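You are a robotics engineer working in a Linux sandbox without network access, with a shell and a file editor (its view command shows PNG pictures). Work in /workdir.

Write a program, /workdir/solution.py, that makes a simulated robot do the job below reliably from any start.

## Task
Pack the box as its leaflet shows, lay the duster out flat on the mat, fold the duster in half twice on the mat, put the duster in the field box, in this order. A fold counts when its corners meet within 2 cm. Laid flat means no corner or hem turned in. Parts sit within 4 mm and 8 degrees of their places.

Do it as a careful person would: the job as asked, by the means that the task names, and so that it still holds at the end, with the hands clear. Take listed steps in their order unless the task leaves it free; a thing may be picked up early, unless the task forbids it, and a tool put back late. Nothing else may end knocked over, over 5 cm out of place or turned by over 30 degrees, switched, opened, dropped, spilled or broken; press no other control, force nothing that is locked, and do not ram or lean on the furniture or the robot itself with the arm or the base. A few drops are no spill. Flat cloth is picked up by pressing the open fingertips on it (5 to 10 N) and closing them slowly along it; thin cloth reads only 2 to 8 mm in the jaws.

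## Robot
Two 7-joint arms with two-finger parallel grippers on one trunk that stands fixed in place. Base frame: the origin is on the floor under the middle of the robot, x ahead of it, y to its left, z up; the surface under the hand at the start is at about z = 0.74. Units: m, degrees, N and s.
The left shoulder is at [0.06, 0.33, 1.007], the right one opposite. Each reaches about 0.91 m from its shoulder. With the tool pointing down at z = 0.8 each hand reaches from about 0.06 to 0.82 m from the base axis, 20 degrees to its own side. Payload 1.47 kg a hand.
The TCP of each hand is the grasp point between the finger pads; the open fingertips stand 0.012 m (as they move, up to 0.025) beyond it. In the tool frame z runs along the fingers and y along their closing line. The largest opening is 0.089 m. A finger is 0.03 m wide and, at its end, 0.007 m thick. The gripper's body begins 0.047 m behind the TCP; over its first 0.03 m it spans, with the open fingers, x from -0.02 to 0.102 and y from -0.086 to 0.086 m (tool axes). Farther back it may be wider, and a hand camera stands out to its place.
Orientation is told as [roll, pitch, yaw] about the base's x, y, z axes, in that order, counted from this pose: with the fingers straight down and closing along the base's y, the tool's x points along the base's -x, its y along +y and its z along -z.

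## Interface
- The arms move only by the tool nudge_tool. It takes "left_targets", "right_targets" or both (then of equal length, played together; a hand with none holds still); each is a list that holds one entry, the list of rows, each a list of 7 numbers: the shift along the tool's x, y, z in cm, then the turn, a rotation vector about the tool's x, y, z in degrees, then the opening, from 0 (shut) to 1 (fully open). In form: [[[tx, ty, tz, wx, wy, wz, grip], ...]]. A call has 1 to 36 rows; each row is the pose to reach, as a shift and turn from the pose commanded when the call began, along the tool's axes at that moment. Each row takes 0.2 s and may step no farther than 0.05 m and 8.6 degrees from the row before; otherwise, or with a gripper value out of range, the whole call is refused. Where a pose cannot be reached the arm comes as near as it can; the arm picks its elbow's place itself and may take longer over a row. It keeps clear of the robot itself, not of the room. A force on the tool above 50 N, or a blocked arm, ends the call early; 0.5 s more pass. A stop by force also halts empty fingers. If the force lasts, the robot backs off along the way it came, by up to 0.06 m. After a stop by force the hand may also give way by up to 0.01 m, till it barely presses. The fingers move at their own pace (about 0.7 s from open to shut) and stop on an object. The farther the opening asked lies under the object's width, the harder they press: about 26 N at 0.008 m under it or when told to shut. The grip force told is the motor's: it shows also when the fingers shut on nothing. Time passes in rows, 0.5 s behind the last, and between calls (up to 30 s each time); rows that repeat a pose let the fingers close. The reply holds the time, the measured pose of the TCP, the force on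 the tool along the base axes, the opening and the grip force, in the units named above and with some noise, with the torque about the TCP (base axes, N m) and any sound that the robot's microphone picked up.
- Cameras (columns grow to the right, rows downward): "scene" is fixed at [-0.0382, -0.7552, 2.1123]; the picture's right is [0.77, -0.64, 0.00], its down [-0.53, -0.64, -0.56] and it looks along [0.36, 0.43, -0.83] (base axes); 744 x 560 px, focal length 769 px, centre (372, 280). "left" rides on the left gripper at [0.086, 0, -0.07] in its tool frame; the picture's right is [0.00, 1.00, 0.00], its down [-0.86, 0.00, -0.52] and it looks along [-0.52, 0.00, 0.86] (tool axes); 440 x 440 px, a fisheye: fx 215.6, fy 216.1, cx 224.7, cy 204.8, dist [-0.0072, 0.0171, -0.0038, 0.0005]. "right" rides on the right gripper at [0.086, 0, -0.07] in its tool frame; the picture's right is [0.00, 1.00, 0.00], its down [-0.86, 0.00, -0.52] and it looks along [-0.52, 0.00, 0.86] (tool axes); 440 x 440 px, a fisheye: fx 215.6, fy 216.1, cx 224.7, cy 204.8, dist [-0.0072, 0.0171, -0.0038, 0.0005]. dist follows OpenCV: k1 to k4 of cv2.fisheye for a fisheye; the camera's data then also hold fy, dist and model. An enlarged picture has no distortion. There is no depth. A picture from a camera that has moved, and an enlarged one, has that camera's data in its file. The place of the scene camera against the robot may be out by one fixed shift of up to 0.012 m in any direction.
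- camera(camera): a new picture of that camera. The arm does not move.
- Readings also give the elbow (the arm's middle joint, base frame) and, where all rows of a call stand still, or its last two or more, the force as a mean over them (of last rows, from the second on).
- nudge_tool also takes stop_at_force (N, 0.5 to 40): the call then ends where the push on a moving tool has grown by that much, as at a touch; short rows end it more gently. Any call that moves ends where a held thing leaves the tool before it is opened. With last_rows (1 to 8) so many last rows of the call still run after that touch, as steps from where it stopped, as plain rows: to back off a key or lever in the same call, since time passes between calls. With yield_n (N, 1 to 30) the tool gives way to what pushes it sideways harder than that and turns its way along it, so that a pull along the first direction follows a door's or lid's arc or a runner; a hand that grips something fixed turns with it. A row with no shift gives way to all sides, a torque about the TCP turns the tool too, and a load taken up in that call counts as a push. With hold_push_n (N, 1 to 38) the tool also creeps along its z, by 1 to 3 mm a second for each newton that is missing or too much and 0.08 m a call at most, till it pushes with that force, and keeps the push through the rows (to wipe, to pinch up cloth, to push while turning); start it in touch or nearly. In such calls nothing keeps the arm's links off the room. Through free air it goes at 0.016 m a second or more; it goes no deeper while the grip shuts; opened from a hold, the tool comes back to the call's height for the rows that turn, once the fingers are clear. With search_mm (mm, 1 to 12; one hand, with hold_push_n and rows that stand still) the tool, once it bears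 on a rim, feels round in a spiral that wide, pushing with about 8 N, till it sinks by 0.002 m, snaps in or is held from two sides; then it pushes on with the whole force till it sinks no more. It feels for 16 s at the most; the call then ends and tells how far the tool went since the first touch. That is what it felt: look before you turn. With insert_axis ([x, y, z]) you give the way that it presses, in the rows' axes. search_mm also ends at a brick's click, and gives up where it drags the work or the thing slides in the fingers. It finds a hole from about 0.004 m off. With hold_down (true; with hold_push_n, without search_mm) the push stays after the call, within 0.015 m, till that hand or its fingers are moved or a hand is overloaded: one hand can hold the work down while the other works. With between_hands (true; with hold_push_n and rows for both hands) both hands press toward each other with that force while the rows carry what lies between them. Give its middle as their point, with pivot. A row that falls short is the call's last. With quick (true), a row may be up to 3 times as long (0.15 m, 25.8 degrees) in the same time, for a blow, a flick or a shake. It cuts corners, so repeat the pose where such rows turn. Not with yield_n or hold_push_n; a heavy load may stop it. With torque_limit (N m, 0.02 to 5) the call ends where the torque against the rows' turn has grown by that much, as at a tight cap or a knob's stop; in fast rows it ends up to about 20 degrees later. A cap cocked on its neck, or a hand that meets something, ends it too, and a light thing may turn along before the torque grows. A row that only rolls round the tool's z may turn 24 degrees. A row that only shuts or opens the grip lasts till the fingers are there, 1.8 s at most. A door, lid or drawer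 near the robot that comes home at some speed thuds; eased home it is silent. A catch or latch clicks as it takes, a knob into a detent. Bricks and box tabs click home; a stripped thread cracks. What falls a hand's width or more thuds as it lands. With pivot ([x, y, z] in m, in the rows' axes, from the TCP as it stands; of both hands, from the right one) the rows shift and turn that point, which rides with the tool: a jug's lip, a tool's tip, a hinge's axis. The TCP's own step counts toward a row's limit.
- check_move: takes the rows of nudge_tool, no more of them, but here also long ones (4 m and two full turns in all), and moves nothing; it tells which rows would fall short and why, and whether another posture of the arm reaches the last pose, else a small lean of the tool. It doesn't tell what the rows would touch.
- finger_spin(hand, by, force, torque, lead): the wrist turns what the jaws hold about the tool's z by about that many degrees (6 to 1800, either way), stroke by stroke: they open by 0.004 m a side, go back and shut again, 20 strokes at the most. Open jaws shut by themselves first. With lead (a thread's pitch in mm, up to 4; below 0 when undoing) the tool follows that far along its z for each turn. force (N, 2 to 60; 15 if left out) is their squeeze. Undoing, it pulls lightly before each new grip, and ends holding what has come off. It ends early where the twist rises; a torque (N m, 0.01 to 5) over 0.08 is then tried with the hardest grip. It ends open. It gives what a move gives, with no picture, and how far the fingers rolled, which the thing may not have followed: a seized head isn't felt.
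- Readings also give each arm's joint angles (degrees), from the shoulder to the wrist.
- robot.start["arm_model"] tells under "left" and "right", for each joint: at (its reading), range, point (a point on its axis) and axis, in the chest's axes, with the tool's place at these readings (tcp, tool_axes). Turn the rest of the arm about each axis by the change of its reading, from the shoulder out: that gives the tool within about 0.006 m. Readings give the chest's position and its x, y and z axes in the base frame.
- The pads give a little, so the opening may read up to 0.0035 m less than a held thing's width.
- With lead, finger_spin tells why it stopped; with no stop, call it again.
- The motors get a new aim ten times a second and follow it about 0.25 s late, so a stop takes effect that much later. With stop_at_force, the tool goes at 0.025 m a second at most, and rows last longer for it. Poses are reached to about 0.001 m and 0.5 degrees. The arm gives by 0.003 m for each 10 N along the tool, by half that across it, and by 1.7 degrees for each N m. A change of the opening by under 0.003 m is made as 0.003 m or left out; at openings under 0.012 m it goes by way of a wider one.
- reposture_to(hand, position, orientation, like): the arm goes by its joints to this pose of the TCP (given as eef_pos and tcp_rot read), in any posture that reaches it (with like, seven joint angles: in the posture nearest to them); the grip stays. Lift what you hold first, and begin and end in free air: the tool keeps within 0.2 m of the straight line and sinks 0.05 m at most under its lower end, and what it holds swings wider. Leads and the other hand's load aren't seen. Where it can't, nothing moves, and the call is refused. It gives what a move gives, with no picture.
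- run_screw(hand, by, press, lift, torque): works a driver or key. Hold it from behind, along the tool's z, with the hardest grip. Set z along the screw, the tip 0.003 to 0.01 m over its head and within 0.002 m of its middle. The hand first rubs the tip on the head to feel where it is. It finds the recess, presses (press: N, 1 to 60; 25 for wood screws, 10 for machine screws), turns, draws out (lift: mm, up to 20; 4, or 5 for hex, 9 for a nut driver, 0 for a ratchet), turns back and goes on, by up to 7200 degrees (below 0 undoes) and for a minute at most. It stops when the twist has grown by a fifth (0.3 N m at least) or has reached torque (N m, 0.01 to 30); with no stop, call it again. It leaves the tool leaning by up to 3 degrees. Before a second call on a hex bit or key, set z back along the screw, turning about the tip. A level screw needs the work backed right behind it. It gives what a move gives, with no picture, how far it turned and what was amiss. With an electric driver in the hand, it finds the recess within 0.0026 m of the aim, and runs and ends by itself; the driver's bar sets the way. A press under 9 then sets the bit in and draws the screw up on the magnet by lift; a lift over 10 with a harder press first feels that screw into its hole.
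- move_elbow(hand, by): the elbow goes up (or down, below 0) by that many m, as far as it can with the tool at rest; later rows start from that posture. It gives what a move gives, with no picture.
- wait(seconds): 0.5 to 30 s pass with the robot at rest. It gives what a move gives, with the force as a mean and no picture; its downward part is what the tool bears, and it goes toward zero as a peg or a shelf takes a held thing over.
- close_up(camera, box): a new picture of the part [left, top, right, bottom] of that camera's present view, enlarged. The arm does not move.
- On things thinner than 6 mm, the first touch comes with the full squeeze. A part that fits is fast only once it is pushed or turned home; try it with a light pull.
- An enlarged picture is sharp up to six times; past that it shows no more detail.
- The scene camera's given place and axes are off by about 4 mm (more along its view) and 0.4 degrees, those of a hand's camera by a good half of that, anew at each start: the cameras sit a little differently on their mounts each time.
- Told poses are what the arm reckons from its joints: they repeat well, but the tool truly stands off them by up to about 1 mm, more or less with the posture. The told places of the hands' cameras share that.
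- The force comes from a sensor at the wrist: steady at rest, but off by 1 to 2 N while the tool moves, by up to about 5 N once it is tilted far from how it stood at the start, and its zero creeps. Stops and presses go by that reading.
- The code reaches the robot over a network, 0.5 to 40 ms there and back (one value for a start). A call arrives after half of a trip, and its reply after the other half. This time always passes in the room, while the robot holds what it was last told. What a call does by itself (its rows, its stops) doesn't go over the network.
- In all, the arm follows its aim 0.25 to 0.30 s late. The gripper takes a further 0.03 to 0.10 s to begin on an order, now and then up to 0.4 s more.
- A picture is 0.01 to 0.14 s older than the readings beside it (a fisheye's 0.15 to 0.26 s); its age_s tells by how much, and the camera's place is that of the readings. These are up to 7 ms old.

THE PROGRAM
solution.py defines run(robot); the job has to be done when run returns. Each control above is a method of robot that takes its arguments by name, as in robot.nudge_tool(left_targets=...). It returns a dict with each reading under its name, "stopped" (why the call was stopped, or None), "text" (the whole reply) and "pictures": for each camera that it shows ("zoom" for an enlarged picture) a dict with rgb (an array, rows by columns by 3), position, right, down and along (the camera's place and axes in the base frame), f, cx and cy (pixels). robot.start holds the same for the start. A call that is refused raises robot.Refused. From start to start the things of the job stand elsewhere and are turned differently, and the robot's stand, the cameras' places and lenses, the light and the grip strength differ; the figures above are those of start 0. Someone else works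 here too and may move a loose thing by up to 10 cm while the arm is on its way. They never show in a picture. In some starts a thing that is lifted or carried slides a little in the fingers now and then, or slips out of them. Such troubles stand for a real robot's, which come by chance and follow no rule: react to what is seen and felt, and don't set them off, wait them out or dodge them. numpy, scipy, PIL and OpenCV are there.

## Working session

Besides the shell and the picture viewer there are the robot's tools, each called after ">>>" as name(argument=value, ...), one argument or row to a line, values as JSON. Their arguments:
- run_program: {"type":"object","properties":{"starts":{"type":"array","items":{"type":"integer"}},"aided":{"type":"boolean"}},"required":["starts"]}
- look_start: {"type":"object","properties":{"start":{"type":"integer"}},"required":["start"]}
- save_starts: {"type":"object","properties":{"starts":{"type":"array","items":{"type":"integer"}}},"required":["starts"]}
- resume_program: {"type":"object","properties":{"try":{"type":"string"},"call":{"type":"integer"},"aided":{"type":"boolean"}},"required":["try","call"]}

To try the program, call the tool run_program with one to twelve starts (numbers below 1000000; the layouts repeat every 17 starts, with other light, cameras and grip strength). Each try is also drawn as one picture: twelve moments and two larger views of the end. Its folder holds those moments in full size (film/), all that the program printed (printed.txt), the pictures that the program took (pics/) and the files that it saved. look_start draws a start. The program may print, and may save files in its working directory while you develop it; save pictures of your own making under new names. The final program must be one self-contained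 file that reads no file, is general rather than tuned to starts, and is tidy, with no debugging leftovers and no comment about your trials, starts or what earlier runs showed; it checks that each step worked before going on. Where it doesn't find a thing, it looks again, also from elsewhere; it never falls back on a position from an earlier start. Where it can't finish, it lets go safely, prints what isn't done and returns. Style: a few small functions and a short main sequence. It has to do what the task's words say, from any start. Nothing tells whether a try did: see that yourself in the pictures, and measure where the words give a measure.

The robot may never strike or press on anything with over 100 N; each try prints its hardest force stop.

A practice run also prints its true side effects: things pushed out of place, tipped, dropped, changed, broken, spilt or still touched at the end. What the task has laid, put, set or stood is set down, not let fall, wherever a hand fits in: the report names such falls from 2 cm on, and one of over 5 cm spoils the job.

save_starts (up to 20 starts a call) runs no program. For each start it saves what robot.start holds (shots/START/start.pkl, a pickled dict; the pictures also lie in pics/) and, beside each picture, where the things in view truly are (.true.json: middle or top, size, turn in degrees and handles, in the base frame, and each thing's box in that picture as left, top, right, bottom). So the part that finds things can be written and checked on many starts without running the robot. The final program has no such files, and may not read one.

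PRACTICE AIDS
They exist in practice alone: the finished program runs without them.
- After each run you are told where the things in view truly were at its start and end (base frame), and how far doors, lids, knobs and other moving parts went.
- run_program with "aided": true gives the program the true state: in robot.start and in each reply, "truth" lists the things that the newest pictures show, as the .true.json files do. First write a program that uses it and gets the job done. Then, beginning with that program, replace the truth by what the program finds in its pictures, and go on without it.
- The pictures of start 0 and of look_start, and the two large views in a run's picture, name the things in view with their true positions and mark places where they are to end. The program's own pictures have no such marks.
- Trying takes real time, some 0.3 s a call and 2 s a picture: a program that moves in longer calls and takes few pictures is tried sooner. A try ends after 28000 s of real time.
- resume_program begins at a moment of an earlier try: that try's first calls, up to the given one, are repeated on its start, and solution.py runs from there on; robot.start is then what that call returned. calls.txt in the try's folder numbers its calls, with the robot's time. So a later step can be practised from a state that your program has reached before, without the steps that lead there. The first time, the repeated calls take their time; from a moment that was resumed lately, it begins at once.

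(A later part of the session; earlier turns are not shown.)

```bash
cd /workdir; wc -l dev/{core,see,fit,models,pack,cloth,main}.py; cat dev/main.py; cat dev/core.py
```

```text
   242 dev/core.py
   128 dev/see.py
   145 dev/fit.py
   230 dev/models.py
   458 dev/pack.py
   606 dev/cloth.py
    45 dev/main.py
  1854 total


# ---------------------------------------------------------------- the job

def fold_and_stow(duster, packer, undone):
    """Lays the duster out, folds it and puts it in the box, beginning anew where a step goes wrong."""
    steps, last = undone[:], None
    while True:
        try:
            undone[:], bay = steps, None
            rect = duster.lay_flat(last)
            undone.pop(0)
            packet = duster.fold(rect)
            packer.locate_box()
            packet = duster.check_corners(duster.check_fold(packet.rect.centre, packet.limit))
            undone.pop(0)
            duster.stow(packet, bay := packer.bay())
            undone.pop(0)
            return
        except Trouble as trouble:
            note('TROUBLE', trouble)  # debug
            if duster.arms.state['time_s'] > PATIENCE:
                raise
            last = 'misplaced' if isinstance(trouble, OutOfReach) else None if bay else 'folded'
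            duster.let_go()
            if bay:
                duster.fetch(bay)


def run(robot):
    undone = ['packing the box', 'laying the duster flat', 'folding it twice', 'putting it in the box']
    arms, duster = Arms(robot), None
    try:
        arms.move({'right': [arms.now('right') + max(0, 1.12 - arms.pos('right')[2]) * UP]})
        mat = locate_mat(arms)
        duster, packer = Duster(arms, mat), Packer(arms, mat)
        arms.move({'left': [duster.parked('left')]}, quick=True)
        packer.pack()
        undone.pop(0)
        note('PACKED', arms.state['time_s'])  # debug
        fold_and_stow(duster, packer, undone)
    except Trouble as trouble:
        print(f"Stopped, as {trouble}. Not done: {', '.join(undone)}.")
        if duster:
            duster.let_go()
import itertools

import numpy as np
import cv2
from scipy import ndimage, optimize
from scipy.spatial.transform import Rotation as Rot

TABLE = 0.74
HANDS = ('left', 'right')
SIDE = {'left': 1, 'right': -1}
OTHER = {'left': 'right', 'right': 'left'}
SHOULDER = {'left': np.array([0.06, 0.33, 1.007]), 'right': np.array([0.06, -0.33, 1.007])}
FULL_OPEN = 0.0887
TOOL_DOWN = np.diag([-1.0, 1.0, -1.0])
LOW = TABLE + 0.024                 # height of the TCP with the shut fingertips on the table
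UP = np.array([0, 0, 1, 0, 0, 0, 0.0])


class Trouble(Exception):
    """A step could not be done."""


def note(*words):
    pass


def unit(deg):
    return np.array([np.cos(np.radians(deg)), np.sin(np.radians(deg))])


def bearing(v):
    return float(np.degrees(np.arctan2(v[1], v[0])))


def wrap(deg, period=360):
    return (deg + period / 2) % period - period / 2


def dist(a, b):
    return float(np.linalg.norm(np.asarray(a) - np.asarray(b)))


def square(centre, half, z=TABLE):
    return [[centre[0] + a * half[0], centre[1] + b * half[1], z] for a in (-1, 0, 1) for b in (-1, 0, 1)]


def retreat(opening):
    """How far the fingertips draw back as they open."""
    return 0.013 * opening ** 3


def orient(yaw, lean=(0, 0)):
    """Tool axes for a yaw and a lean (degrees, the level direction in which the fingers point)."""
    tilt = Rot.from_rotvec([lean[1], -lean[0], 0], degrees=True)
    return (tilt * Rot.from_euler('z', yaw, degrees=True)).as_matrix() @ TOOL_DOWN


def angles(axes):
    """The yaw and the lean of these tool axes."""
    z = axes[:, 2]
    lean = unit(bearing(z)) * np.degrees(np.arccos(np.clip(-z[2], -1, 1)))
    return -bearing((orient(0, lean).T @ axes)[:, 0]), lean


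def azimuth(hand, p):
    return bearing(np.asarray(p[:2]) - SHOULDER[hand][:2])


def wrist_span(hand, p, lean=(0, 0)):
    """Distance from the shoulder to the wrist; the arm is straight at 0.649 m."""
    z = orient(0, lean)[:, 2]
    w = np.asarray(p) - 0.247 * z - SHOULDER[hand]
    return np.hypot(w @ z, np.linalg.norm(w - (w @ z) * z) - 0.076)


def pose(p, yaw, lean=(0, 0), grip=0.0):
    return np.array([*p, yaw, *lean, grip], float)


def reaching(hand, p, yaw, grip=0.0):
    """A pose that leans as much as the arm needs: outward when far away, inward when high and close to the shoulder."""
    out = unit(azimuth(hand, p))
    far = next((a for a in range(0, 80, 2) if wrist_span(hand, p, out * a) < 0.63), 80)
    close = np.clip(200 * (0.38 - dist(p[:2], SHOULDER[hand][:2])), 0, 25) * np.clip((p[2] - 0.8) / 0.15, 0, 1)
    return pose(p, yaw, out * (far or -close), grip)


def wrist_turn(hand, p, yaw):
    """How far the last joint stands from its middle; it ends at about 170 degrees."""
    return abs(yaw - azimuth(hand, p) - 180)


def hull(q):
    """Level corners of the gripper's body and camera at a pose."""
    shape = np.array([[-0.025, 0.088], [0.03, 0.088], [0.105, 0.03], [0.105, -0.03], [0.03, -0.088], [-0.025, -0.088]])
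    return q[:2] + shape @ [-unit(q[3]), unit(q[3] + 90)]


class Arms:
    """Moves the hands through poses [x, y, z, yaw, lean x, lean y, grip]; yaw counts whole turns of the wrist."""

    def __init__(self, robot):
        self.robot = robot
        self.state = robot.start
        self.grip = {h: min(1.0, self.width(h) / FULL_OPEN) for h in HANDS}

    def pos(self, hand):
        return np.array(self.state[hand + '_eef_pos'], float)

    def axes(self, hand):
        return Rot.from_euler('xyz', self.state[hand + '_tcp_rot'], degrees=True).as_matrix() @ TOOL_DOWN

    def force(self, hand):
        return np.array(self.state[hand + '_force'], float)

    def width(self, hand):
        return self.state[hand + '_gripper_width']

    def now(self, hand):
        yaw, lean = angles(self.axes(hand))
        guess = azimuth(hand, self.pos(hand)) + 180 + SIDE[hand] * self.state[hand + '_joint angles'][6]
        return pose(self.pos(hand), guess + wrap(yaw - guess), lean, self.grip[hand])

    def but(self, hand, p=None, yaw=None, lean=None, grip=None):
        """The present pose with some of its parts changed."""
        q = self.now(hand)
        for part, value in ((slice(0, 3), p), (3, yaw), (slice(4, 6), lean), (6, grip)):
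            if value is not None:
                q[part] = value
        return q

    def call(self, control, **arguments):
        try:
            return getattr(self.robot, control)(**arguments)
        except self.robot.Refused as refusal:
            raise Trouble(f'the robot refused a call ({refusal})') from refusal

    def send(self, rows, **options):
        for hand, poses in rows.items():
            p, axes = self.pos(hand), self.axes(hand)
            options[hand + '_targets'] = [[
                np.r_[axes.T @ (q[:3] - p) * 100,
                      Rot.from_matrix(axes.T @ orient(q[3], q[4:6])).as_rotvec(degrees=True),
                      np.clip(q[6], 0, 1)].tolist() for q in poses]]
            self.grip[hand] = poses[-1][6]
        self.state = self.call('nudge_tool', **options)
        note('sent', self.state, len(poses))

    def lift_elbow(self, hand, slack=0.11):
        """Brings the elbow back up if it has swung aside, as it does bit by bit."""
        side = np.cross(self.pos(hand) - 0.247 * self.axes(hand)[:, 2] - SHOULDER[hand], UP[:3])
        if abs((self.state[hand + '_elbow'] - SHOULDER[hand]) @ side) > slack * np.linalg.norm(side):
            self.state = self.call('move_elbow', hand=hand, by=0.4)
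            note('ELBOW', hand, self.state[hand + '_elbow'], self.state['time_s'])

    def move(self, ways, step=0.045, turn=8.0, **options):
        """Plays lists of waypoints, one list a hand, together. Tells whether all hands arrived."""
        if options.get('quick'):
            step, turn = 2 * step, 2.5 * turn
        for hand in ways:
            if self.pos(hand)[2] > TABLE + 0.15:
                self.lift_elbow(hand)
        rows = {h: [self.now(h)] for h in ways}
        for k in range(max(len(w) for w in ways.values())):
            legs = {h: (rows[h][-1], w[min(k, len(w) - 1)]) for h, w in ways.items()}
            n = max(max(dist(a[:3], b[:3]) / step, np.linalg.norm(a[3:6] - b[3:6]) / turn * 1.05, 1) for a, b in legs.values())
            n = int(np.ceil(n))
            for h, (a, b) in legs.items():
                rows[h] += [a + (b - a) * i / n for i in range(1, n + 1)]
        rows = {h: r[1:] for h, r in rows.items()}
        while True:
            n = min(next((i for i, q in enumerate(r[:36]) if np.linalg.norm(q[3:6] - self.now(h)[3:6]) > 165), 36)
                    for h, r in rows.items())
            part = {h: r[:n] for h, r in rows.items()}
            rows = {h: r[n:] for h, r in rows.items()}
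            self.send(part, **options)
            if self.state['stopped'] or any(dist(self.pos(h), r[-1][:3]) > 0.012 for h, r in part.items()):
                note('short', {h: (self.now(h), r[-1]) for h, r in part.items()})
                return False
            if not any(rows.values()):
                return True

    def aim_camera(self, poses):
        """Goes quickly to these poses and rests there, since a picture is older than the readings."""
        return self.move({h: [q] * 3 for h, q in poses.items()}, quick=True)

    def picture(self, camera):
        reply = self.call('camera', camera=camera)
        note('picture', reply)
        return reply['pictures'][camera]

    def zoom(self, camera, points):
        """An enlarged picture that just holds these points."""
        cam = lens(self, camera)
        uv = project(cam, np.asarray(points, float))
        size = np.array(cam['rgb'].shape[1::-1])
        lo, hi = np.clip(uv.min(0), 0, size - 20), np.clip(uv.max(0), 20, size)
        reply = self.call('close_up', camera=camera, box=[int(v) for v in (*lo, *np.maximum(hi, lo + 19))])
        note('picture', reply)
        return reply['pictures']['zoom']


def lens(arms, camera):
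    """The camera's data at the present pose, good enough to aim an enlargement."""
    cam = dict(arms.robot.start['pictures'][camera])
    if camera != 'scene':
        axes = arms.axes(camera)
        cam.update(position=arms.pos(camera) + axes @ [0.086, 0, -0.07], right=axes[:, 1],
                   down=axes @ [-0.855, 0, -0.518], along=axes @ [-0.518, 0, 0.855])
    return cam


def project(pic, points):
    d = np.asarray(points, float) - pic['position']
    x, y, z = d @ pic['right'], d @ pic['down'], d @ pic['along']
    if pic.get('model') == 'fisheye':
        r = np.hypot(x, y) + 1e-12
        t = np.arctan2(r, z)
        scale = t * np.polyval([*pic['dist'][::-1], 1], t * t) / r
    else:
        scale = 1 / np.maximum(z, 1e-3)
    return np.stack([pic['cx'] + pic['f'] * scale * x, pic['cy'] + pic.get('fy', pic['f']) * scale * y], -1)


def sample(pic, points, image=None):
    """The picture's colours at a grid of points in space; black outside the picture."""
    uv = (project(pic, points) - 0.5).astype(np.float32)
    return cv2.remap(pic['rgb'] if image is None else image, uv[..., 0], uv[..., 1], cv2.INTER_LINEAR)


class Plan:
    """A level grid; rows run along x and columns along y."""

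    def __init__(self, centre, half, z=TABLE, res=0.001):
        self.res, self.origin = res, np.asarray(centre[:2]) - half
        n = np.round(2 * np.broadcast_to(half, 2) / res).astype(int)
        x, y = np.meshgrid(*(self.origin[i] + res * np.arange(n[i]) for i in (0, 1)), indexing='ij')
        self.points = np.dstack([x, y, np.full_like(x, z)])

    def xy(self, pixels):
        """Base coordinates of (column, row) pixels."""
        return self.origin + self.res * np.asarray(pixels, float)[..., ::-1]
```

```bash
cd /workdir; cat dev/cloth.py | head -420
```

```text
# ---------------------------------------------------------------- handling the duster

EMPTY = 0.0008                      # the most that empty jaws read
PLEAT = 0.0017                      # the least that they read with a pleat between them
PATIENCE = 2400                     # seconds after which no failed step is begun anew


class OutOfReach(Trouble):
    """The duster lies where the hands cannot work on it."""


class Nip:
    """A pinch that shuts on a point, along a heading. If it pushes, the finger ahead stands still and the other does the way."""

    def __init__(self, point, heading, yaw, opening=0.5, push=False, leans=(0, 0)):
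        self.point, self.heading, self.opening, self.push, self.leans = point, heading, opening, push, leans
        self.yaw = yaw + wrap(heading + 90 - yaw, 180)

    def at(self, shut):
        lean = np.interp(shut, np.linspace(0, 1, len(self.leans)), self.leans)
        opening = self.opening * (1 - shut)
        back = self.push * opening * FULL_OPEN / 2 + (LOW - TABLE) * np.radians(lean)
        return pose([*(self.point - back * unit(self.heading)), LOW + 0.003 - retreat(opening)], self.yaw, lean * unit(self.heading), opening)


def tip_nip(tip, heading, yaw, depth=0.037, opening=0.5, leans=(0, 0)):
    """Pushes a tip of the cloth up against the finger that stands `depth` behind it."""
    return Nip(tip + depth * unit(heading), heading, yaw, opening, True, leans)


def aim(point, yaw, lean):
    """The pose that puts the shut fingertips at a point."""
    return pose(point - orient(yaw, lean)[:, 2] * (LOW - TABLE), yaw, lean)


def shifted(q, heading, by, up=0.0):
    return q + [*(by * unit(heading)), up, 0, 0, 0, 0]


def apart(a, b):
    """Whether the two hands have room at these poses."""
    way = unit(bearing(b - a))
    return (hull(b) @ way).min() - (hull(a) @ way).max() > 0.005 or dist(a[:3], b[:3]) > 0.22


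class Strip:
    """The folded duster as seen from two opposite sides, in whose mean the camera's errors cancel."""

    def __init__(self, views, limit):
        self.limit = limit
        a, b = (view.fit(limit - 0.005, free=True) for view in views)
        self.along = wrap(a.angle + wrap(b.angle - a.angle, 180) / 2, 180)
        self.rect = Rect(*(a.centre + b.centre) / 2, self.along, *(a.size + b.size) / 2)
        self.views = list(zip(views, (a, b)))
        self.rims = [(view.rim - rect.centre) @ self.rect.axes.T for view, rect in self.views]
        self.stray = min(abs(rect.outside(view.rim)).max() for view, rect in self.views)

    def end_width(self):
        """The width at the loose end, where layers that lie askew fan out."""
        return np.mean([np.ptp(np.percentile(rim[abs(rim[:, 0] - self.rect.size[0] / 2 + 0.026) < 0.014, 1], [3, 97])) for rim in self.rims])

    def setback(self):
        """How far the top layer falls short at the loose corners: of the open long side, and of the loose end."""
        u, v = self.rect.axes
        corners = [(view, max(rect.corners(), key=lambda c: c @ (u - v))) for view, rect in self.views]
        return np.max([[view.setback(c, -u, v), view.setback(c, v, -u)] for view, c in corners], 0)

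    def middle(self, side, beyond):
        """The point this far beyond the middle of the right (0) or the left (1) long side."""
        rim, sign, half = np.vstack(self.rims), 2 * side - 1, self.rect.size / 2
        ends = [rim[(end * rim[:, 0] > 0.8 * half[0]) & (abs(rim[:, 1]) < half[1] - 0.02)] for end in (-1, 1)]
        u = np.mean([np.polyval(np.polyfit(end[:, 1], end[:, 0], 1), sign * half[1]) for end in ends])
        v = np.median(rim[(abs(rim[:, 0] - u) < 0.03) & (sign * rim[:, 1] > 0), 1])
        return self.rect.centre + [u, v + sign * beyond] @ self.rect.axes


class Duster:
    def __init__(self, arms, mat):
        self.arms, self.mat = arms, np.asarray(mat)
        self.y = max(0.03, mat[1] - 0.025)
        self.plan = Plan(self.mat + [0.03, 0], (0.33, 0.36), TABLE + 0.004)
        self.allowed = self.plan.points[..., 1] > mat[1] - 0.312

    # ---- looking

    def parked(self, hand):
        return pose([0.55, self.mat[1] + 0.32, 1.02] if hand == 'left' else [0.42, self.mat[1] - 0.38, 1.02], 180, grip=1)

    def viewpoint(self, hand, centre, height, yaw=None):
        yaw = 180 + 90 * SIDE[hand] if yaw is None else yaw
        return reaching(hand, [*(centre - 0.04 * unit(yaw)), height], yaw, 1)

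    def look(self, hand, centre, half):
        pic = self.arms.zoom(hand, square(centre, half))
        if max(half) < 0.26 and half[0] == half[1]: keep('measure', pic, self.arms)  # debug
        return Outline(pic, self.plan, self.allowed)

    def survey(self, centre=None, half=(0.29, 0.31), height=1.12, yaw=None):
        centre = self.mat + [0.02, 0] if centre is None else centre
        self.arms.aim_camera({'left': self.viewpoint('left', centre, height, yaw), 'right': self.parked('right')})
        return self.look('left', centre, half)

    def measure(self, centre, limit):
        """The duster's rectangle, as the mean of two opposite views in which the camera's errors cancel, and how far its outline strays."""
        half = [np.hypot(*limit) / 2 + 0.017] * 2
        turns = (90, 270) if self.arms.now('left')[3] < 180 else (270, 90)
        views = [self.survey(centre, half, 0.898 + limit[0] / 2, yaw) for yaw in turns]
        strip = Strip(views, limit)
        show('measure', draw(views[1], rect=strip.rect)[100:600, 100:640])  # debug
        note('MEASURE', strip.rect.centre, strip.rect.size, round(strip.along, 1), 'stray', round(strip.stray, 4))  # debug
        return strip

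    def hang_length(self, holder):
        arms = self.arms
        top = arms.pos(holder) + (LOW - TABLE) * arms.axes(holder)[:, 2]
        pic = arms.picture(OTHER[holder])
        across = unit(bearing(top - pic['position']) + 90)
        u, z = np.meshgrid(np.arange(-0.13, 0.13, 0.002), np.arange(top[2], TABLE - 0.06, -0.002))
        points = np.dstack([top[0] + u * across[0], top[1] + u * across[1], z])
        mask = largest(sample(pic, points, yellowness(pic['rgb'])) > 0.13)
        return max(0.22, top[2] - z[mask].min(initial=top[2]))

    # ---- pinching, carrying and letting go

    def in_reach(self, hand, q):
        """Whether the hand can work in this pose, clear of its own shoulder and of what stands round the mat."""
        body = hull(q) - self.mat
        by_the_parts = body[:, 0].min() < 0.04 and body[:, 0].max() > -0.05
        # Close to its shoulder an arm swings its elbow out, the left one toward the wall beside the mat.
        closest = max(0.21, 0.275 - 0.5 * self.mat[1]) if hand == 'left' else 0.21
        return (q[0] > 0.215 and abs(q[1] - self.mat[1]) < 0.29 and body[:, 0].max() < 0.285
                and not (by_the_parts and body[:, 1].min() < -0.325)
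                and dist(q[:2], SHOULDER[hand][:2]) > closest and wrist_span(hand, [*q[:2], 0.86]) < 0.645)

    def carry(self, ways, holders, **options):
        arrived = self.arms.move(ways, **options)
        if any(self.arms.width(h) < EMPTY for h in holders):
            raise Trouble('the duster slipped')
        if not arrived and 'stop_at_force' not in options:
            raise Trouble('a hand was stopped on its way')

    def lift_off(self, hands):
        self.arms.move({h: [self.arms.now(h) + 0.09 * UP] for h in hands})

    def touch(self, poses, force):
        if not all(self.in_reach(h, q) and apart(q, poses.get(OTHER[h], self.arms.now(OTHER[h]))) for h, q in poses.items()):
            raise OutOfReach('the place is out of reach')
        self.carry({h: [q + 0.09 * UP] for h, q in poses.items()}, (), quick=True)
        for hand in poses:
            self.arms.lift_elbow(hand, 0.055)
        self.carry({h: [q + 0.02 * UP, q] for h, q in poses.items()}, ())
        self.arms.send({h: [q] * 4 for h, q in poses.items()}, hold_push_n=force)

    def rub(self, nips, stages, force):
        """Works the fingers along the cloth under a light press."""
        sunk = {h: self.arms.pos(h)[2] - nip.at(round(stages[0]))[2] for h, nip in nips.items()}
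        self.arms.send({h: [nip.at(t) + [*(0.0006 * (i % 2) * (not nip.push) * unit(nip.yaw)), sunk[h], 0, 0, 0, 0] for i, t in enumerate(stages)]
                        for h, nip in nips.items()}, hold_push_n=force)

    def pinch(self, nips, force=6):
        """Pinches the cloth; tells which hands came up empty."""
        self.touch({h: nip.at(0) for h, nip in nips.items()}, force)
        self.rub(nips, np.r_[np.linspace(0.1, 1, 10), 1], force)
        note('widths', {h: self.arms.width(h) for h in nips})  # debug
        return [h for h in nips if self.arms.width(h) < PLEAT]

    def unpinch(self, nips):
        """Lets go by the reverse of the pinch, which draws the pleat flat again."""
        self.arms.send({h: [nip.at(1)] * 4 for h, nip in nips.items()}, hold_push_n=5)
        self.rub(nips, np.linspace(0.85, 0, 8), 5)
        self.lift_off(nips)

    def take(self, hands, find):
        """Pinches the tips that find(hand) names as (point, inward heading, yaw), trying deeper after a miss."""
        for depth, opening, force in ((0.037, 0.5, 6), (0.042, 0.55, 10), (0.055, 0.5, 8)):
            hands = self.pinch({h: tip_nip(*find(h), depth, opening) for h in hands}, force)
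            if not hands:
                return
            self.arms.move({h: [self.arms.now(h) + 0.03 * UP] for h in hands})
        raise Trouble('the pinch does not take')

    def release(self, hands, gap=0.17):
        arms = self.arms
        arms.move({h: [arms.but(h, grip=arms.width(h) / FULL_OPEN + gap)] for h in hands})
        arms.move({h: [arms.now(h) + 0.09 * UP] for h in hands}, step=0.03)

    def plough(self, outward, hover):
        """Lets go of corners: opens outward under a light press, then strokes the pleat out just above the cloth."""
        arms = self.arms
        arms.send({h: [arms.now(h) - 0.004 * UP] * 4 for h in outward}, hold_push_n=3)
        arms.send({h: [arms.now(h) + [*(unit(b) * t * FULL_OPEN / 2), -retreat(t), 0, 0, 0, t] for t in (0.1, 0.17, 0.25, 0.32, 0.4, 0.4)]
                   for h, b in outward.items()}, hold_push_n=3)
        strokes = {h: arms.now(h) + hover * UP for h in outward}
        for h, q in strokes.items():
            ends = (q + [*(d * unit(outward[h])), 0, 0, 0, 0, 0] for d in (0.055, 0.045, 0.035, 0.025, 0.015))
            strokes[h] = [q, next((end for end in ends if self.in_reach(h, end)), q)]
        arms.move(strokes, step=0.007)
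        self.lift_off(outward)

    def let_go(self):
        """Parks the empty hands, and sets down on the mat whatever the others still hold."""
        arms = self.arms
        full = [h for h in HANDS if arms.grip[h] < 0.05 and arms.width(h) > EMPTY]
        for h in HANDS * 2:
            arms.lift_elbow(h)
            if h not in full and dist(arms.pos(h), self.parked(h)[:3]) > 0.02:
                q = arms.but(h, grip=max(0.25, arms.grip[h]))
                q = shifted(q, bearing(q - arms.now(OTHER[h])), 0.04 * (not apart(q, arms.now(OTHER[h]))), 0.015)
                arms.move({h: [q, np.r_[max(q[0], 0.3), q[1], max(q[2], 0.95), q[3:]], self.parked(h)]})
        if full:
            middle = np.mean([arms.pos(h) for h in full], 0)
            above = {h: arms.now(h) + max(0, 0.95 - middle[2]) * UP for h in full}
            arms.move({h: [q, q + [0.46 - middle[0], self.y - middle[1], min(0, 1.1 - middle[2]), 0, 0, 0, 0]] for h, q in above.items()})
            arms.move({h: [arms.but(h, [*arms.pos(h)[:2], LOW + 0.02], lean=(0, 0))] for h in full})
            self.release(full)

    def pair(self, legs, width, yaws):
        """Ways for both hands, `width` apart, through legs of (middle, height, bearing of their line)."""
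        return {h: [reaching(h, [*(middle + SIDE[h] * width / 2 * unit(line)), LOW + height], yaws[h]) for middle, height, line in legs]
                for h in HANDS}

    def hoist(self, middle, height, line, yaws):
        """Lifts the cloth as it lies between the hands, and carries it to hang at this place; returns their distance."""
        left, right = (self.arms.now(h) for h in HANDS)
        width, was = dist(left[:2], right[:2]) + 0.003, line + wrap(bearing(left - right) - line)
        first = np.clip((left + right)[:2] / 2, [0.33, self.y - 0.1], [0.58, self.y + 0.1])
        ways = {h: [] for h in HANDS}
        for t in np.linspace(0, 1, 2 + int(abs(line - was) / 12)):
            turned = {h: q[3] + (yaws[h] - q[3]) * t for h, q in zip(HANDS, (left, right))}
            for h, way in self.pair([(first + (middle - first) * t, height, was + (line - was) * t)], width, turned).items():
                ways[h] += way
        self.carry(ways, HANDS, step=0.035)
        return width

    def stretch(self, middle, height, span, yaws):
        """Hangs the cloth from both hands and pulls it taut from about this span; returns the true span."""
        place = [(middle, height, 90)]
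        self.carry(self.pair(place, span - 0.03, yaws), HANDS, step=0.04)
        self.carry(self.pair(place, span + 0.07, yaws), HANDS, step=0.003, stop_at_force=2.0)
        note('stretched', round(span, 3), round(dist(self.arms.pos('left'), self.arms.pos('right')), 3))  # debug
        return dist(self.arms.pos('left')[:2], self.arms.pos('right')[:2]) - 0.006

    def lay(self, start, end, hang, width, yaws, line=90):
        """Lowers the hanging cloth while drawing it out on the mat."""
        way = unit(bearing(end - start))
        self.carry(self.pair([(start, hang + 0.005, line), (start + 0.06 * way, hang - 0.025, line),
                              (end - 0.035 * way, 0.02, line), (end, 0.005, line)], width, yaws), HANDS, step=0.025)

    def runway(self, hang):
        """The near and the far end of the hands' way when they lay out cloth that hangs this long."""
        return np.array([np.interp(hang, (0.29, 0.38), (0.31, 0.245)), self.y]), np.array([0.65, self.y])

    # ---- laying out flat

    def grab(self, outline, folded, middle):
        """Takes the duster with one hand: by a tip, in its middle or, if it lies folded, by the top layer near the loose corners."""
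        spots = [(p + 0.062 * unit(heading), -p @ unit(-45)) if folded else
                 (p + 0.025 * unit(heading), angle * 0.001 - dist(p, outline.centre) + 5 * max(0, p[0] - 0.64))
                 for p, heading, angle in outline.tips(widest=170)] + [(outline.centre, -1 if middle else 1)]
        choices = [(cost + 0.2 * wrist_span(h, [*p, 0.87]), h, Nip(p, 0, 180 + 20 * SIDE[h], 0.45 if folded else 0.6)) for p, cost in spots for h in HANDS]
        choices = [c for c in choices if self.in_reach(c[1], c[2].at(0))]
        if not choices:
            raise Trouble('the duster lies out of reach')
        _, hand, nip = min(choices, key=lambda c: c[0])
        show('heap', draw(outline, [nip.point]))  # debug
        self.arms.move({OTHER[hand]: [self.parked(OTHER[hand])]}, quick=True)
        if self.pinch({hand: nip}, 6 if folded else 8):
            raise Trouble('the pinch does not take')
        return hand

    def trail(self, holder):
        """Hangs the duster from one hand, draws its lowest tip out on the mat and takes that with the other hand."""
        arms, picker, s = self.arms, OTHER[holder], SIDE[holder]
        top = np.array([0.46, self.mat[1] - 0.06 * s, 1.29])
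        watch = pose([0.45, self.mat[1] - 0.36 * s, 1.04], 180 - 90 * s, (0, 28 * s), 1)
        self.carry({holder: [reaching(holder, (arms.pos(holder) + top) / 2, arms.now(holder)[3]), reaching(holder, top, 180)],
                    picker: [watch]}, [holder])
        length = self.hang_length(holder)
        note('hang', length)  # debug
        a = [0.46, top[1], min(top[2], LOW + length + 0.03)]
        b = [0.46, self.mat[1] + (0.25 if s > 0 else -0.23), max(LOW + length - 0.15, 0.8)]
        view = self.viewpoint(picker, np.array([0.46, self.mat[1] - 0.14 * s]), 1.04)
        self.carry({holder: [reaching(holder, a, 180), reaching(holder, b, 180 + 90 * s * (length < 0.3))], picker: [watch, view]}, [holder], step=0.035)

        def find(_):
            arms.aim_camera({picker: view})
            o = self.look(picker, [0.46, self.mat[1] + 0.02 * s], (0.17, 0.19))
            end = o.rim[np.argmax(np.linalg.norm(o.rim - b[:2], axis=1) * (s * (o.rim[:, 1] - b[1]) < 0))]
            tip = next((t for t in o.tips() if dist(t[0], end) < 0.02), (end, bearing(b[:2] - end)))
            show('trail', draw(o, [tip[0]]))  # debug
            return tip[0], tip[1], 180
        self.take([picker], find)
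        return length

    def third_corner(self):
        """With the cloth laid out double along its diagonal, the free corner of its upper layer."""
        held = self.arms.pos('left')[:2]
        self.arms.aim_camera({'right': self.viewpoint('right', np.array([0.45, self.y - 0.07]), 1.12)})
        o = self.look('right', [0.45, self.y], (0.22, 0.27))
        tips = [t for t in o.tips() if t[0][0] > held[0] + 0.1 and 0.22 < dist(t[0], held) < 0.43][:2]
        show('W', draw(o, [t[0] for t in tips]))  # debug
        if not tips:
            raise Trouble('no third corner shows')
        tip = max(itertools.product(tips, tips), key=lambda pair: pair[0] is not pair[1] and o.seam(pair[0][0], pair[1][0]))[0]
        note('THIRD', round(dist(tip[0], held), 3), [round(o.seam(a[0], b[0]), 3) for a, b in itertools.permutations(tips, 2)])  # debug
        return tip[0], tip[1], 270

    def unfurl(self, holder):
        """Finds two opposite corners by hanging, then a third, and draws the duster out by the side between them."""
        arms = self.arms
        for enough in (0.475, 0.47, 0.445, 0):
            length = self.trail(holder)
            if length > enough:
                break
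            self.carry({holder: [arms.but(holder, [*arms.pos(holder)[:2], LOW + 0.03], lean=(0, 0))]}, HANDS)
            self.release([holder])
            holder = OTHER[holder]
        yaws, (near, far) = dict.fromkeys(HANDS, 180), self.runway(0.29)
        self.lay(far, near, 0.24, self.stretch(far, 0.27, length - 0.06, yaws), yaws)
        self.release(['right'], 0.45)
        self.take(['right'], lambda _: self.third_corner())
        span = dist(arms.pos('left')[:2], arms.pos('right')[:2])
        hang, yaws = 0.29 if span > 0.3 else 0.38, {'left': 225, 'right': 315}
        width = self.stretch(far, hang + 0.025, span, yaws)
        # Turning the other face down once lets a half that rides on top fall open.
        self.carry(self.pair([(near, 0.07, 90), (near + [0.03, 0], hang + 0.04, 90), (far, hang + 0.025, 90)], width, yaws), HANDS, step=0.04)
        self.lay(far, self.runway(hang)[0], hang, width, yaws)
        self.plough({h: 135 * SIDE[h] for h in HANDS}, 0.002)

    def holds(self, outline, flip):
        """Ways to take the duster by a side, as (flaw, {hand: (tip, heading, yaw)}, the hands' turns, hanging length, way of laying)."""
        for flaw, p, q, length in outline.sides():
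            facing = wrap(bearing(q - p) - 90)
            near = abs(facing) > 125
            skew = wrap(facing - 180 * near)
            tips, turns = {}, {}
            for h, tip in zip(HANDS, (p, q) if near else (q, p)):
                heading = skew - SIDE[h] * (45 if near else 135)
                turns[h] = flip * SIDE[h] * (90 if near else -90) - skew
                ends = [[x, self.y + SIDE[h] * length / 2] for x in (0.27, 0.65)]
                yaws = [y for y in heading + 90 + 180 * np.arange(-2, 4) if self.in_reach(h, tip_nip(tip, heading, y).at(0))]
                strains = {y: max(wrist_turn(h, tip, y), *(wrist_turn(h, e, y + turns[h]) for e in ends)) for y in yaws}
                if strains and min(strains.values()) < 155:
                    tips[h] = (tip, heading, min(strains, key=strains.get))
            if len(tips) == 2 and abs(skew) < 110:
                yield flaw, tips, turns, 0.29 if length > 0.35 else 0.38, -1 if near != flip else 1

    def redraw(self, tips, turns, hang, way):
        """Hangs the duster by the two corners of a side and draws it out again."""
        self.take(HANDS, tips.get)
        yaws = {h: self.arms.now(h)[3] + turns[h] for h in HANDS}
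        start, end = np.array(self.runway(hang)[::way]) + [(way < 0) * np.interp(hang, (0.29, 0.38), (0.02, 0.04)), 0]
        self.lay(start, end, hang, self.hoist(start, hang + 0.03, 90, yaws), yaws)
        self.plough({h: SIDE[h] * (90 - 45 * way) for h in HANDS}, 0.002)

    def sweep(self, strokes):
        """Sets the shut fingers down and sweeps one of them out; strokes are {hand: (pose, way)}."""
        arms = self.arms
        for hand in set(HANDS) - set(strokes):
            arms.move({hand: [self.parked(hand)]}, quick=True)
        self.touch({h: q for h, (q, _) in strokes.items()}, 4)
        arms.send({h: [arms.now(h) + [*(way * t), -retreat(t), 0, 0, 0, t] for t in np.r_[np.linspace(0.15, 1, 13), 1]]
                   for h, (_, way) in strokes.items()}, hold_push_n=4)
        self.lift_off(strokes)

    def iron(self, outline, rect):
        """Sweeps out over the untidy corners, two at a time where the hands have room."""
        for inward in ((135, 45) if rect.centre[0] > 0.46 else (45, 135)):
            strokes, worst = {}, 0
            for h in HANDS:
                u = unit(wrap(rect.angle, 90) - SIDE[h] * inward)
                corner = min(rect.corners(), key=lambda c: c @ u)
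                gap = dist(corner, outline.nearest(corner))
                depth, worst = np.clip(2 * gap + 0.03, 0.075, 0.14), max(worst, gap)
                for yaw in (180 + 20 * SIDE[h], 180 + 110 * SIDE[h], 180 - 70 * SIDE[h]):
                    start, end = (Nip(corner + d * u, bearing(u), yaw).at(1) for d in (depth, 0.03))
                    if self.in_reach(h, start) and self.in_reach(h, end) and wrist_turn(h, end, end[3]) < 155:
                        strokes.setdefault(h, (start, u * (0.03 - depth)))
            if worst > 0.006 or outline.area < 0.985 * DUSTER.prod():
                together = len(strokes) == 2 and apart(*(q for q, _ in strokes.values()))
                for group in [strokes] if together else [{h: stroke} for h, stroke in strokes.items()]:
                    self.sweep(group)

    def lay_flat(self, last=None):
        """Works on the duster until it shows its whole outline; returns its rectangle."""
        redraws, bias = 0, 0
        for attempt in range(14):
            try:
                outline = self.survey()
                share = outline.area / DUSTER.prod()
                rect = outline.fit(DUSTER, free=share > 0.96)
                gap, stray = outline.corner_gaps(rect).max(), abs(rect.outside(outline.rim)).max()
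                report(self, outline, rect, str(last))  # debug
                allowed = (0.011 if last == 'ironed' else 0.008) + 0.005 * (attempt > 5 and share > 1)
                flat = last != 'misplaced' and share > 0.975 and stray < allowed + 0.002 and gap < allowed
                # With the wrong face up, a limp corner would end under the folded duster, where it cannot be smoothed out.
                bias += np.clip(outline.bias(rect), -0.012, 0.012) * (share > 0.97)
                wrong_face = bias < -0.007 and attempt < 10
                flip = wrong_face or redraws % 3 == 2
                hold = min(self.holds(outline, flip), key=lambda c: c[0], default=None)
                if flat and not (wrong_face and hold):
                    return rect
                if self.arms.state['time_s'] > PATIENCE:
                    break
                was, last = last, 'failed'
                if share > 0.93 and not flat and was not in ('ironed', 'misplaced'):
                    last = 'ironed'
                    self.iron(outline, rect)
                elif hold and share > (0.5 if was == 'unfurled' and hold[0] < 0.04 else 0.6) and was != 'failed':
                    redraws += 1
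                    note('HOLD', round(hold[0], 3), hold[2:])  # debug
                    show('hold', draw(outline, [t[0] for t in hold[1].values()])[40:640, 60:660])  # debug
                    self.redraw(*hold[1:])
                    last, bias = 'redrawn', np.clip(-bias, -0.012, 0.012) if flip else bias
                else:
                    bias = 0
                    self.unfurl(self.grab(outline, was == 'folded', attempt % 4 == 3))
                    last = 'unfurled'
```

```bash
cd /workdir; cat dev/cloth.py | tail -n +421
```

```text
            except Trouble as trouble:
                note('TROUBLE', trouble)  # debug
                self.let_go()
        raise Trouble('the duster does not lie flat')

    # ---- folding

    def check_fold(self, centre, limit):
        """Measures the folded duster. Where its layers lie askew, its outline strays or outgrows the limit."""
        strip = self.measure(centre, limit)
        meet(self.arms, 'fold', strip.rect)  # debug
        note('SETBACK', strip.setback(), 'spare', (limit - strip.rect.size).round(4) * 1000, 'end', round(1000 * (strip.end_width() - limit[1] + 0.008), 1))  # debug
        if strip.stray > 0.0085 or (abs(strip.rect.size - limit + 0.008) > 0.008).any():
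            raise Trouble('the edges of the fold do not meet')
        return strip

    def first_fold(self, rect):
        """Lifts the duster by both ends of its long middle line and lays the hanging halves down together."""
        for force in (6, 10, 14):
            rect = self.measure(rect.centre, DUSTER + 0.005).rect
            line = 55 + wrap(rect.angle - 55, 180)
            ends = {h: rect.centre + SIDE[h] * (rect.size[0] / 2 - 0.014) * unit(line) for h in HANDS}
            nips = {h: Nip(ends[h], line + 90, line + 180) for h in HANDS}
            if not self.in_reach('left', nips['left'].at(0)):
                nips['left'] = Nip(ends['left'], line + 90, line)
            trace(self.arms, 'flat', line, ends)  # debug
            if not self.pinch(nips, force):
                break
            self.unpinch(nips)
        else:
            raise Trouble('the pinch does not take')
        trace(self.arms, 'pinch1', line, ends)  # debug
        centre, way = np.array([0.457, max(0.02, self.mat[1] - 0.1)]), unit(102)
        yaws = {h: nip.yaw - line + 12 for h, nip in nips.items()}
        width = self.hoist(centre - 0.145 * way, 0.16, 12, yaws)
        trace(self.arms, 'hang1', 12)  # debug
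        # The edges are dragged as soon as they touch the mat, so that a curled corner cannot roll under.
        legs = (-0.145, 0.14), (-0.135, 0.128), (-0.065, 0.118), (-0.01, 0.085), (0.04, 0.025), (0.06, 0.005)
        self.carry(self.pair([(centre + v * way, z, 12) for v, z in legs], width, yaws), HANDS, step=0.025)
        self.release(HANDS)
        return self.check_fold(centre, rect.size * [1, 0.5] + [0.012, 0.0028])

    def pinch_strip(self, strip, hover, force):
        """Pinches the middle of the crease and, pushing the upper layer's edge aside, that of the lower layer at the open side."""
        arms = self.arms
        nips = {h: Nip(strip.middle(side, beyond) + lead * unit(strip.along), strip.along, strip.along + 180 + 90 * SIDE[h])
                for h, side, beyond, lead in (('left', 1, -0.045, 0.005), ('right', 0, 0.004, 0.003))}
        trace(arms, 'strip', strip.along, {h: nip.point for h, nip in nips.items()})  # debug
        left, right = (nips[h].at(0) for h in HANDS)
        beside = shifted(right, strip.along - 90, 0.025)
        self.carry({'left': [left + 0.09 * UP], 'right': [beside + 0.09 * UP]}, (), quick=True)
        self.carry({'left': [left + 0.02 * UP], 'right': [beside + 0.02 * UP, beside]}, ())
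        arms.send({'right': [beside] * 5}, hold_push_n=2.5)
        rise = (arms.pos('right')[2] - beside[2] + hover) * UP
        note('TOUCH', arms.pos('right')[2], arms.force('right'))  # debug
        arms.send({'right': [beside + 0.008 * UP]})
        arms.move({'right': [beside + rise, right + rise]}, step=0.005)
        arms.move({'left': [left]})
        arms.send({'left': [left] * 4, 'right': [arms.now('right')] * 4}, hold_push_n=force)
        self.rub(nips, np.r_[np.linspace(0.1, 1, 10), 1], force)
        trace(arms, 'pinch2', strip.along, {h: nip.point for h, nip in nips.items()})  # debug
        note('widths', {h: self.arms.width(h) for h in nips})  # debug
        return nips

    def second_fold(self, strip):
        """Lifts the strip by its middle and lays the hanging halves down together."""
        for hover, force in ((0.003, 7), (0.004, 10), (0.003, 10)):
            nips = self.pinch_strip(strip, hover, force)
            if all(self.arms.width(h) > EMPTY for h in HANDS):
                break
            self.unpinch(nips)
            strip = self.check_fold(strip.rect.centre, strip.limit)
        else:
            raise Trouble('the pinch does not take')
        arms, along, across = self.arms, unit(strip.along), unit(strip.along + 90)
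        spots = {'left': nips['left'].point, 'right': nips['right'].point - 0.005 * across}

        def way(hand, legs, tip=0):
            return [aim(np.r_[spots[hand] + u * along, TABLE + z], nips[hand].yaw, lean * along + tip * across) for u, z, lean in legs]
        top = (0.19, 0.22, 0)
        self.carry({h: way(h, [(0, 0.09, 0), (0.01, 0.22, 0), top]) for h in HANDS}, HANDS, step=0.028)
        trace(self.arms, 'lifted', strip.along)  # debug
        # The upper layer's edge catches in the right jaws and hangs too high; tipping them draws it out.
        for tip in (22, 30):
            self.carry({'right': way('right', [top] * 3, tip) + way('right', [top])}, HANDS)
        trace(self.arms, 'hang2', strip.along)  # debug
        note('widths', {h: self.arms.width(h) for h in nips})  # debug
        legs = (0.175, 0.198, 5), (0.165, 0.186, 10), (0.095, 0.172, 25), (0.025, 0.105, 30), (-0.055, 0.025, 25), (-0.09, 0.018, 22)
        self.carry({h: way(h, legs) for h in HANDS}, HANDS, step=0.025)
        trace(self.arms, 'down', strip.along)  # debug
        arms.move({h: [arms.but(h, grip=0.25)] for h in HANDS})
        arms.move({h: [shifted(arms.now(h), strip.along, -0.02, 0.03), shifted(arms.now(h), strip.along, 0, 0.11) * [1, 1, 1, 1, 0, 0, 1]] for h in HANDS}, step=0.02)
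        return self.check_fold(strip.rect.centre + 0.01 * along, strip.rect.size * [0.5, 1] + [0.008, 0.008])

    def smooth(self, packet, hold, start, heading, length, force):
        """Holds the folded duster down by its first crease and strokes the top layer's slack out toward the loose corners."""
        arms, rect = self.arms, packet.rect
        spots = {'left': rect.at(hold, 1.04), 'right': rect.at(start, -0.4)}
        self.touch({h: pose([*spots[h], LOW + 0.008], packet.along + 180 + 90 * SIDE[h]) for h in HANDS}, 3)
        arms.send({'left': [arms.now('left')] * 4}, hold_push_n=10, hold_down=True)
        q = arms.now('right')
        arms.send({'right': [shifted(q, packet.along + heading, t) for t in np.linspace(0.003, length, 8)]}, hold_push_n=force)
        self.lift_off(HANDS)
        return self.check_fold(rect.centre, packet.limit)

    def check_corners(self, packet):
        """Makes sure that the top layer reaches the loose corners, and that the layers do not fan out there."""
        if np.hypot(*packet.setback() / [0.013, 0.0098]) > 1 or packet.end_width() > packet.limit[1] + 0.0045:
            raise Trouble('the corners of the fold do not meet')
        return packet

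    def fold(self, rect):
        """Folds the flat duster twice and smooths the top layer out."""
        packet = self.second_fold(self.first_fold(rect))
        for force in (3, 5):
            across, along = packet.setback()
            if along > 0.0085:
                packet = self.smooth(packet, -0.6, 0.5, -40, 1.3 * along + 0.009, force + 1)
            elif across > 0.0095:
                packet = self.smooth(packet, 0.72, 0.72, -85, across + 0.01, force)
        return self.check_corners(packet)

    # ---- stowing

    def seen_in(self, bay):
        """The points, 2 mm apart, at which the duster shows in and around the box's bay."""
        self.arms.aim_camera({'right': self.viewpoint('right', bay.centre + [0.02, 0.03], 1.06)})
        pic, plan = self.arms.zoom('right', square(bay.centre, (0.14, 0.17))), Plan(bay.centre, (0.13, 0.16), TABLE + 0.018, 0.002)
        show('box', pic['rgb'])  # debug
        yellow = sample(pic, plan.points, yellowness(pic['rgb']))
        return plan.points[largest(ndimage.binary_opening(yellow > max(0.185, 0.83 * np.percentile(yellow, 90))))][:, :2]

    def pick_packet(self, packet):
        """Lifts the folded duster by its crease, with one finger on the mat behind it."""
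        arms, depth = self.arms, 0.029

        def misfit():
            """+1 where the jaws hold the outer layer alone, -1 where a bunch of cloth props them open, else 0."""
            return int(arms.width('right') < 0.0023) - int(arms.width('right') > 0.0092)
        for change in (0.005, 0.003, 0.002, 0):
            rect = packet.rect
            arms.move({'left': [self.parked('left')]}, quick=True)
            nip = Nip(rect.at(-1, 0) + depth * rect.axes[0], packet.along, 90, (depth + 0.014) / FULL_OPEN, True, (6, 8, 12, 20))
            self.pinch({'right': nip}, 8)
            if not misfit():
                break
            depth += change * misfit()
            self.unpinch({'right': nip})
            packet = self.check_corners(self.check_fold(rect.centre, packet.limit))
        else:
            raise Trouble('the pinch does not take')
        top = rect.centre + 0.05 * rect.axes[0]
        legs = (nip.point + 0.01 * rect.axes[0], 0.06), (top, 0.21), (top, 0.25)
        self.carry({'right': [pose([*p, LOW + z], nip.yaw) for p, z in legs]}, ['right'], step=0.028)
        note('widths', arms.width('right'))  # debug
        trace(arms, 'carried', packet.along)  # debug
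        if misfit():
            raise Trouble('the pinch does not hold all layers')

    def stow(self, packet, bay):
        """Draws the folded duster into the box and makes sure that it lies there as it was folded."""
        arms, way = self.arms, bay.axes[1]
        self.pick_packet(packet)
        legs = (0.25, 0.22, 0), (0.12, 0.21, 0), (0.03, 0.175, 0), (-0.03, 0.12, 5), (-0.085, 0.02, 10)
        self.carry({'right': [pose([*(bay.at(-0.05, 0) + y * way), LOW + z], 180 + bay.angle, (lean, 0)) for y, z, lean in legs]}, ['right'], step=0.025)
        self.release(['right'])
        arms.move({'right': [arms.now('right') + 0.08 * UP]})
        seen = self.seen_in(bay)
        share = len(seen) * 0.002 ** 2 / DUSTER.prod()
        note('INBOX', round(share, 3), len(seen) and round(bay.outside(seen).max(), 4))  # debug
        meet(arms, 'stowed')  # debug
        if not 0.21 < share < 0.31 or bay.outside(seen).max() > 0.01:
            raise Trouble('the duster does not lie folded in the box')

    def fetch(self, bay):
        """Takes the duster back to the mat if it lies in the box."""
        seen = self.seen_in(bay)
        seen = seen[(bay.outside(seen) < -0.035) & (seen[:, 0] < bay.centre[0] + 0.012)]
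        if len(seen) > 200:
            arms, nip = self.arms, Nip(seen[np.argmin(np.linalg.norm(seen - seen.mean(0), axis=1))], bay.angle, 90)
            self.carry({'right': [nip.at(0) + 0.2 * UP, nip.at(0) + 0.06 * UP]}, ())
            arms.move({'right': [nip.at(0)]}, stop_at_force=3)
            arms.send({'right': [arms.now('right')] * 4}, hold_push_n=8)
            self.rub({'right': nip}, np.r_[np.linspace(0.1, 1, 10), 1], 8)
            self.carry({'right': [pose([*nip.point, 1], nip.yaw), reaching('right', [0.38, bay.centre[1] + 0.15, 1.2], nip.yaw)]}, ['right'], step=0.03)
        self.let_go()
```

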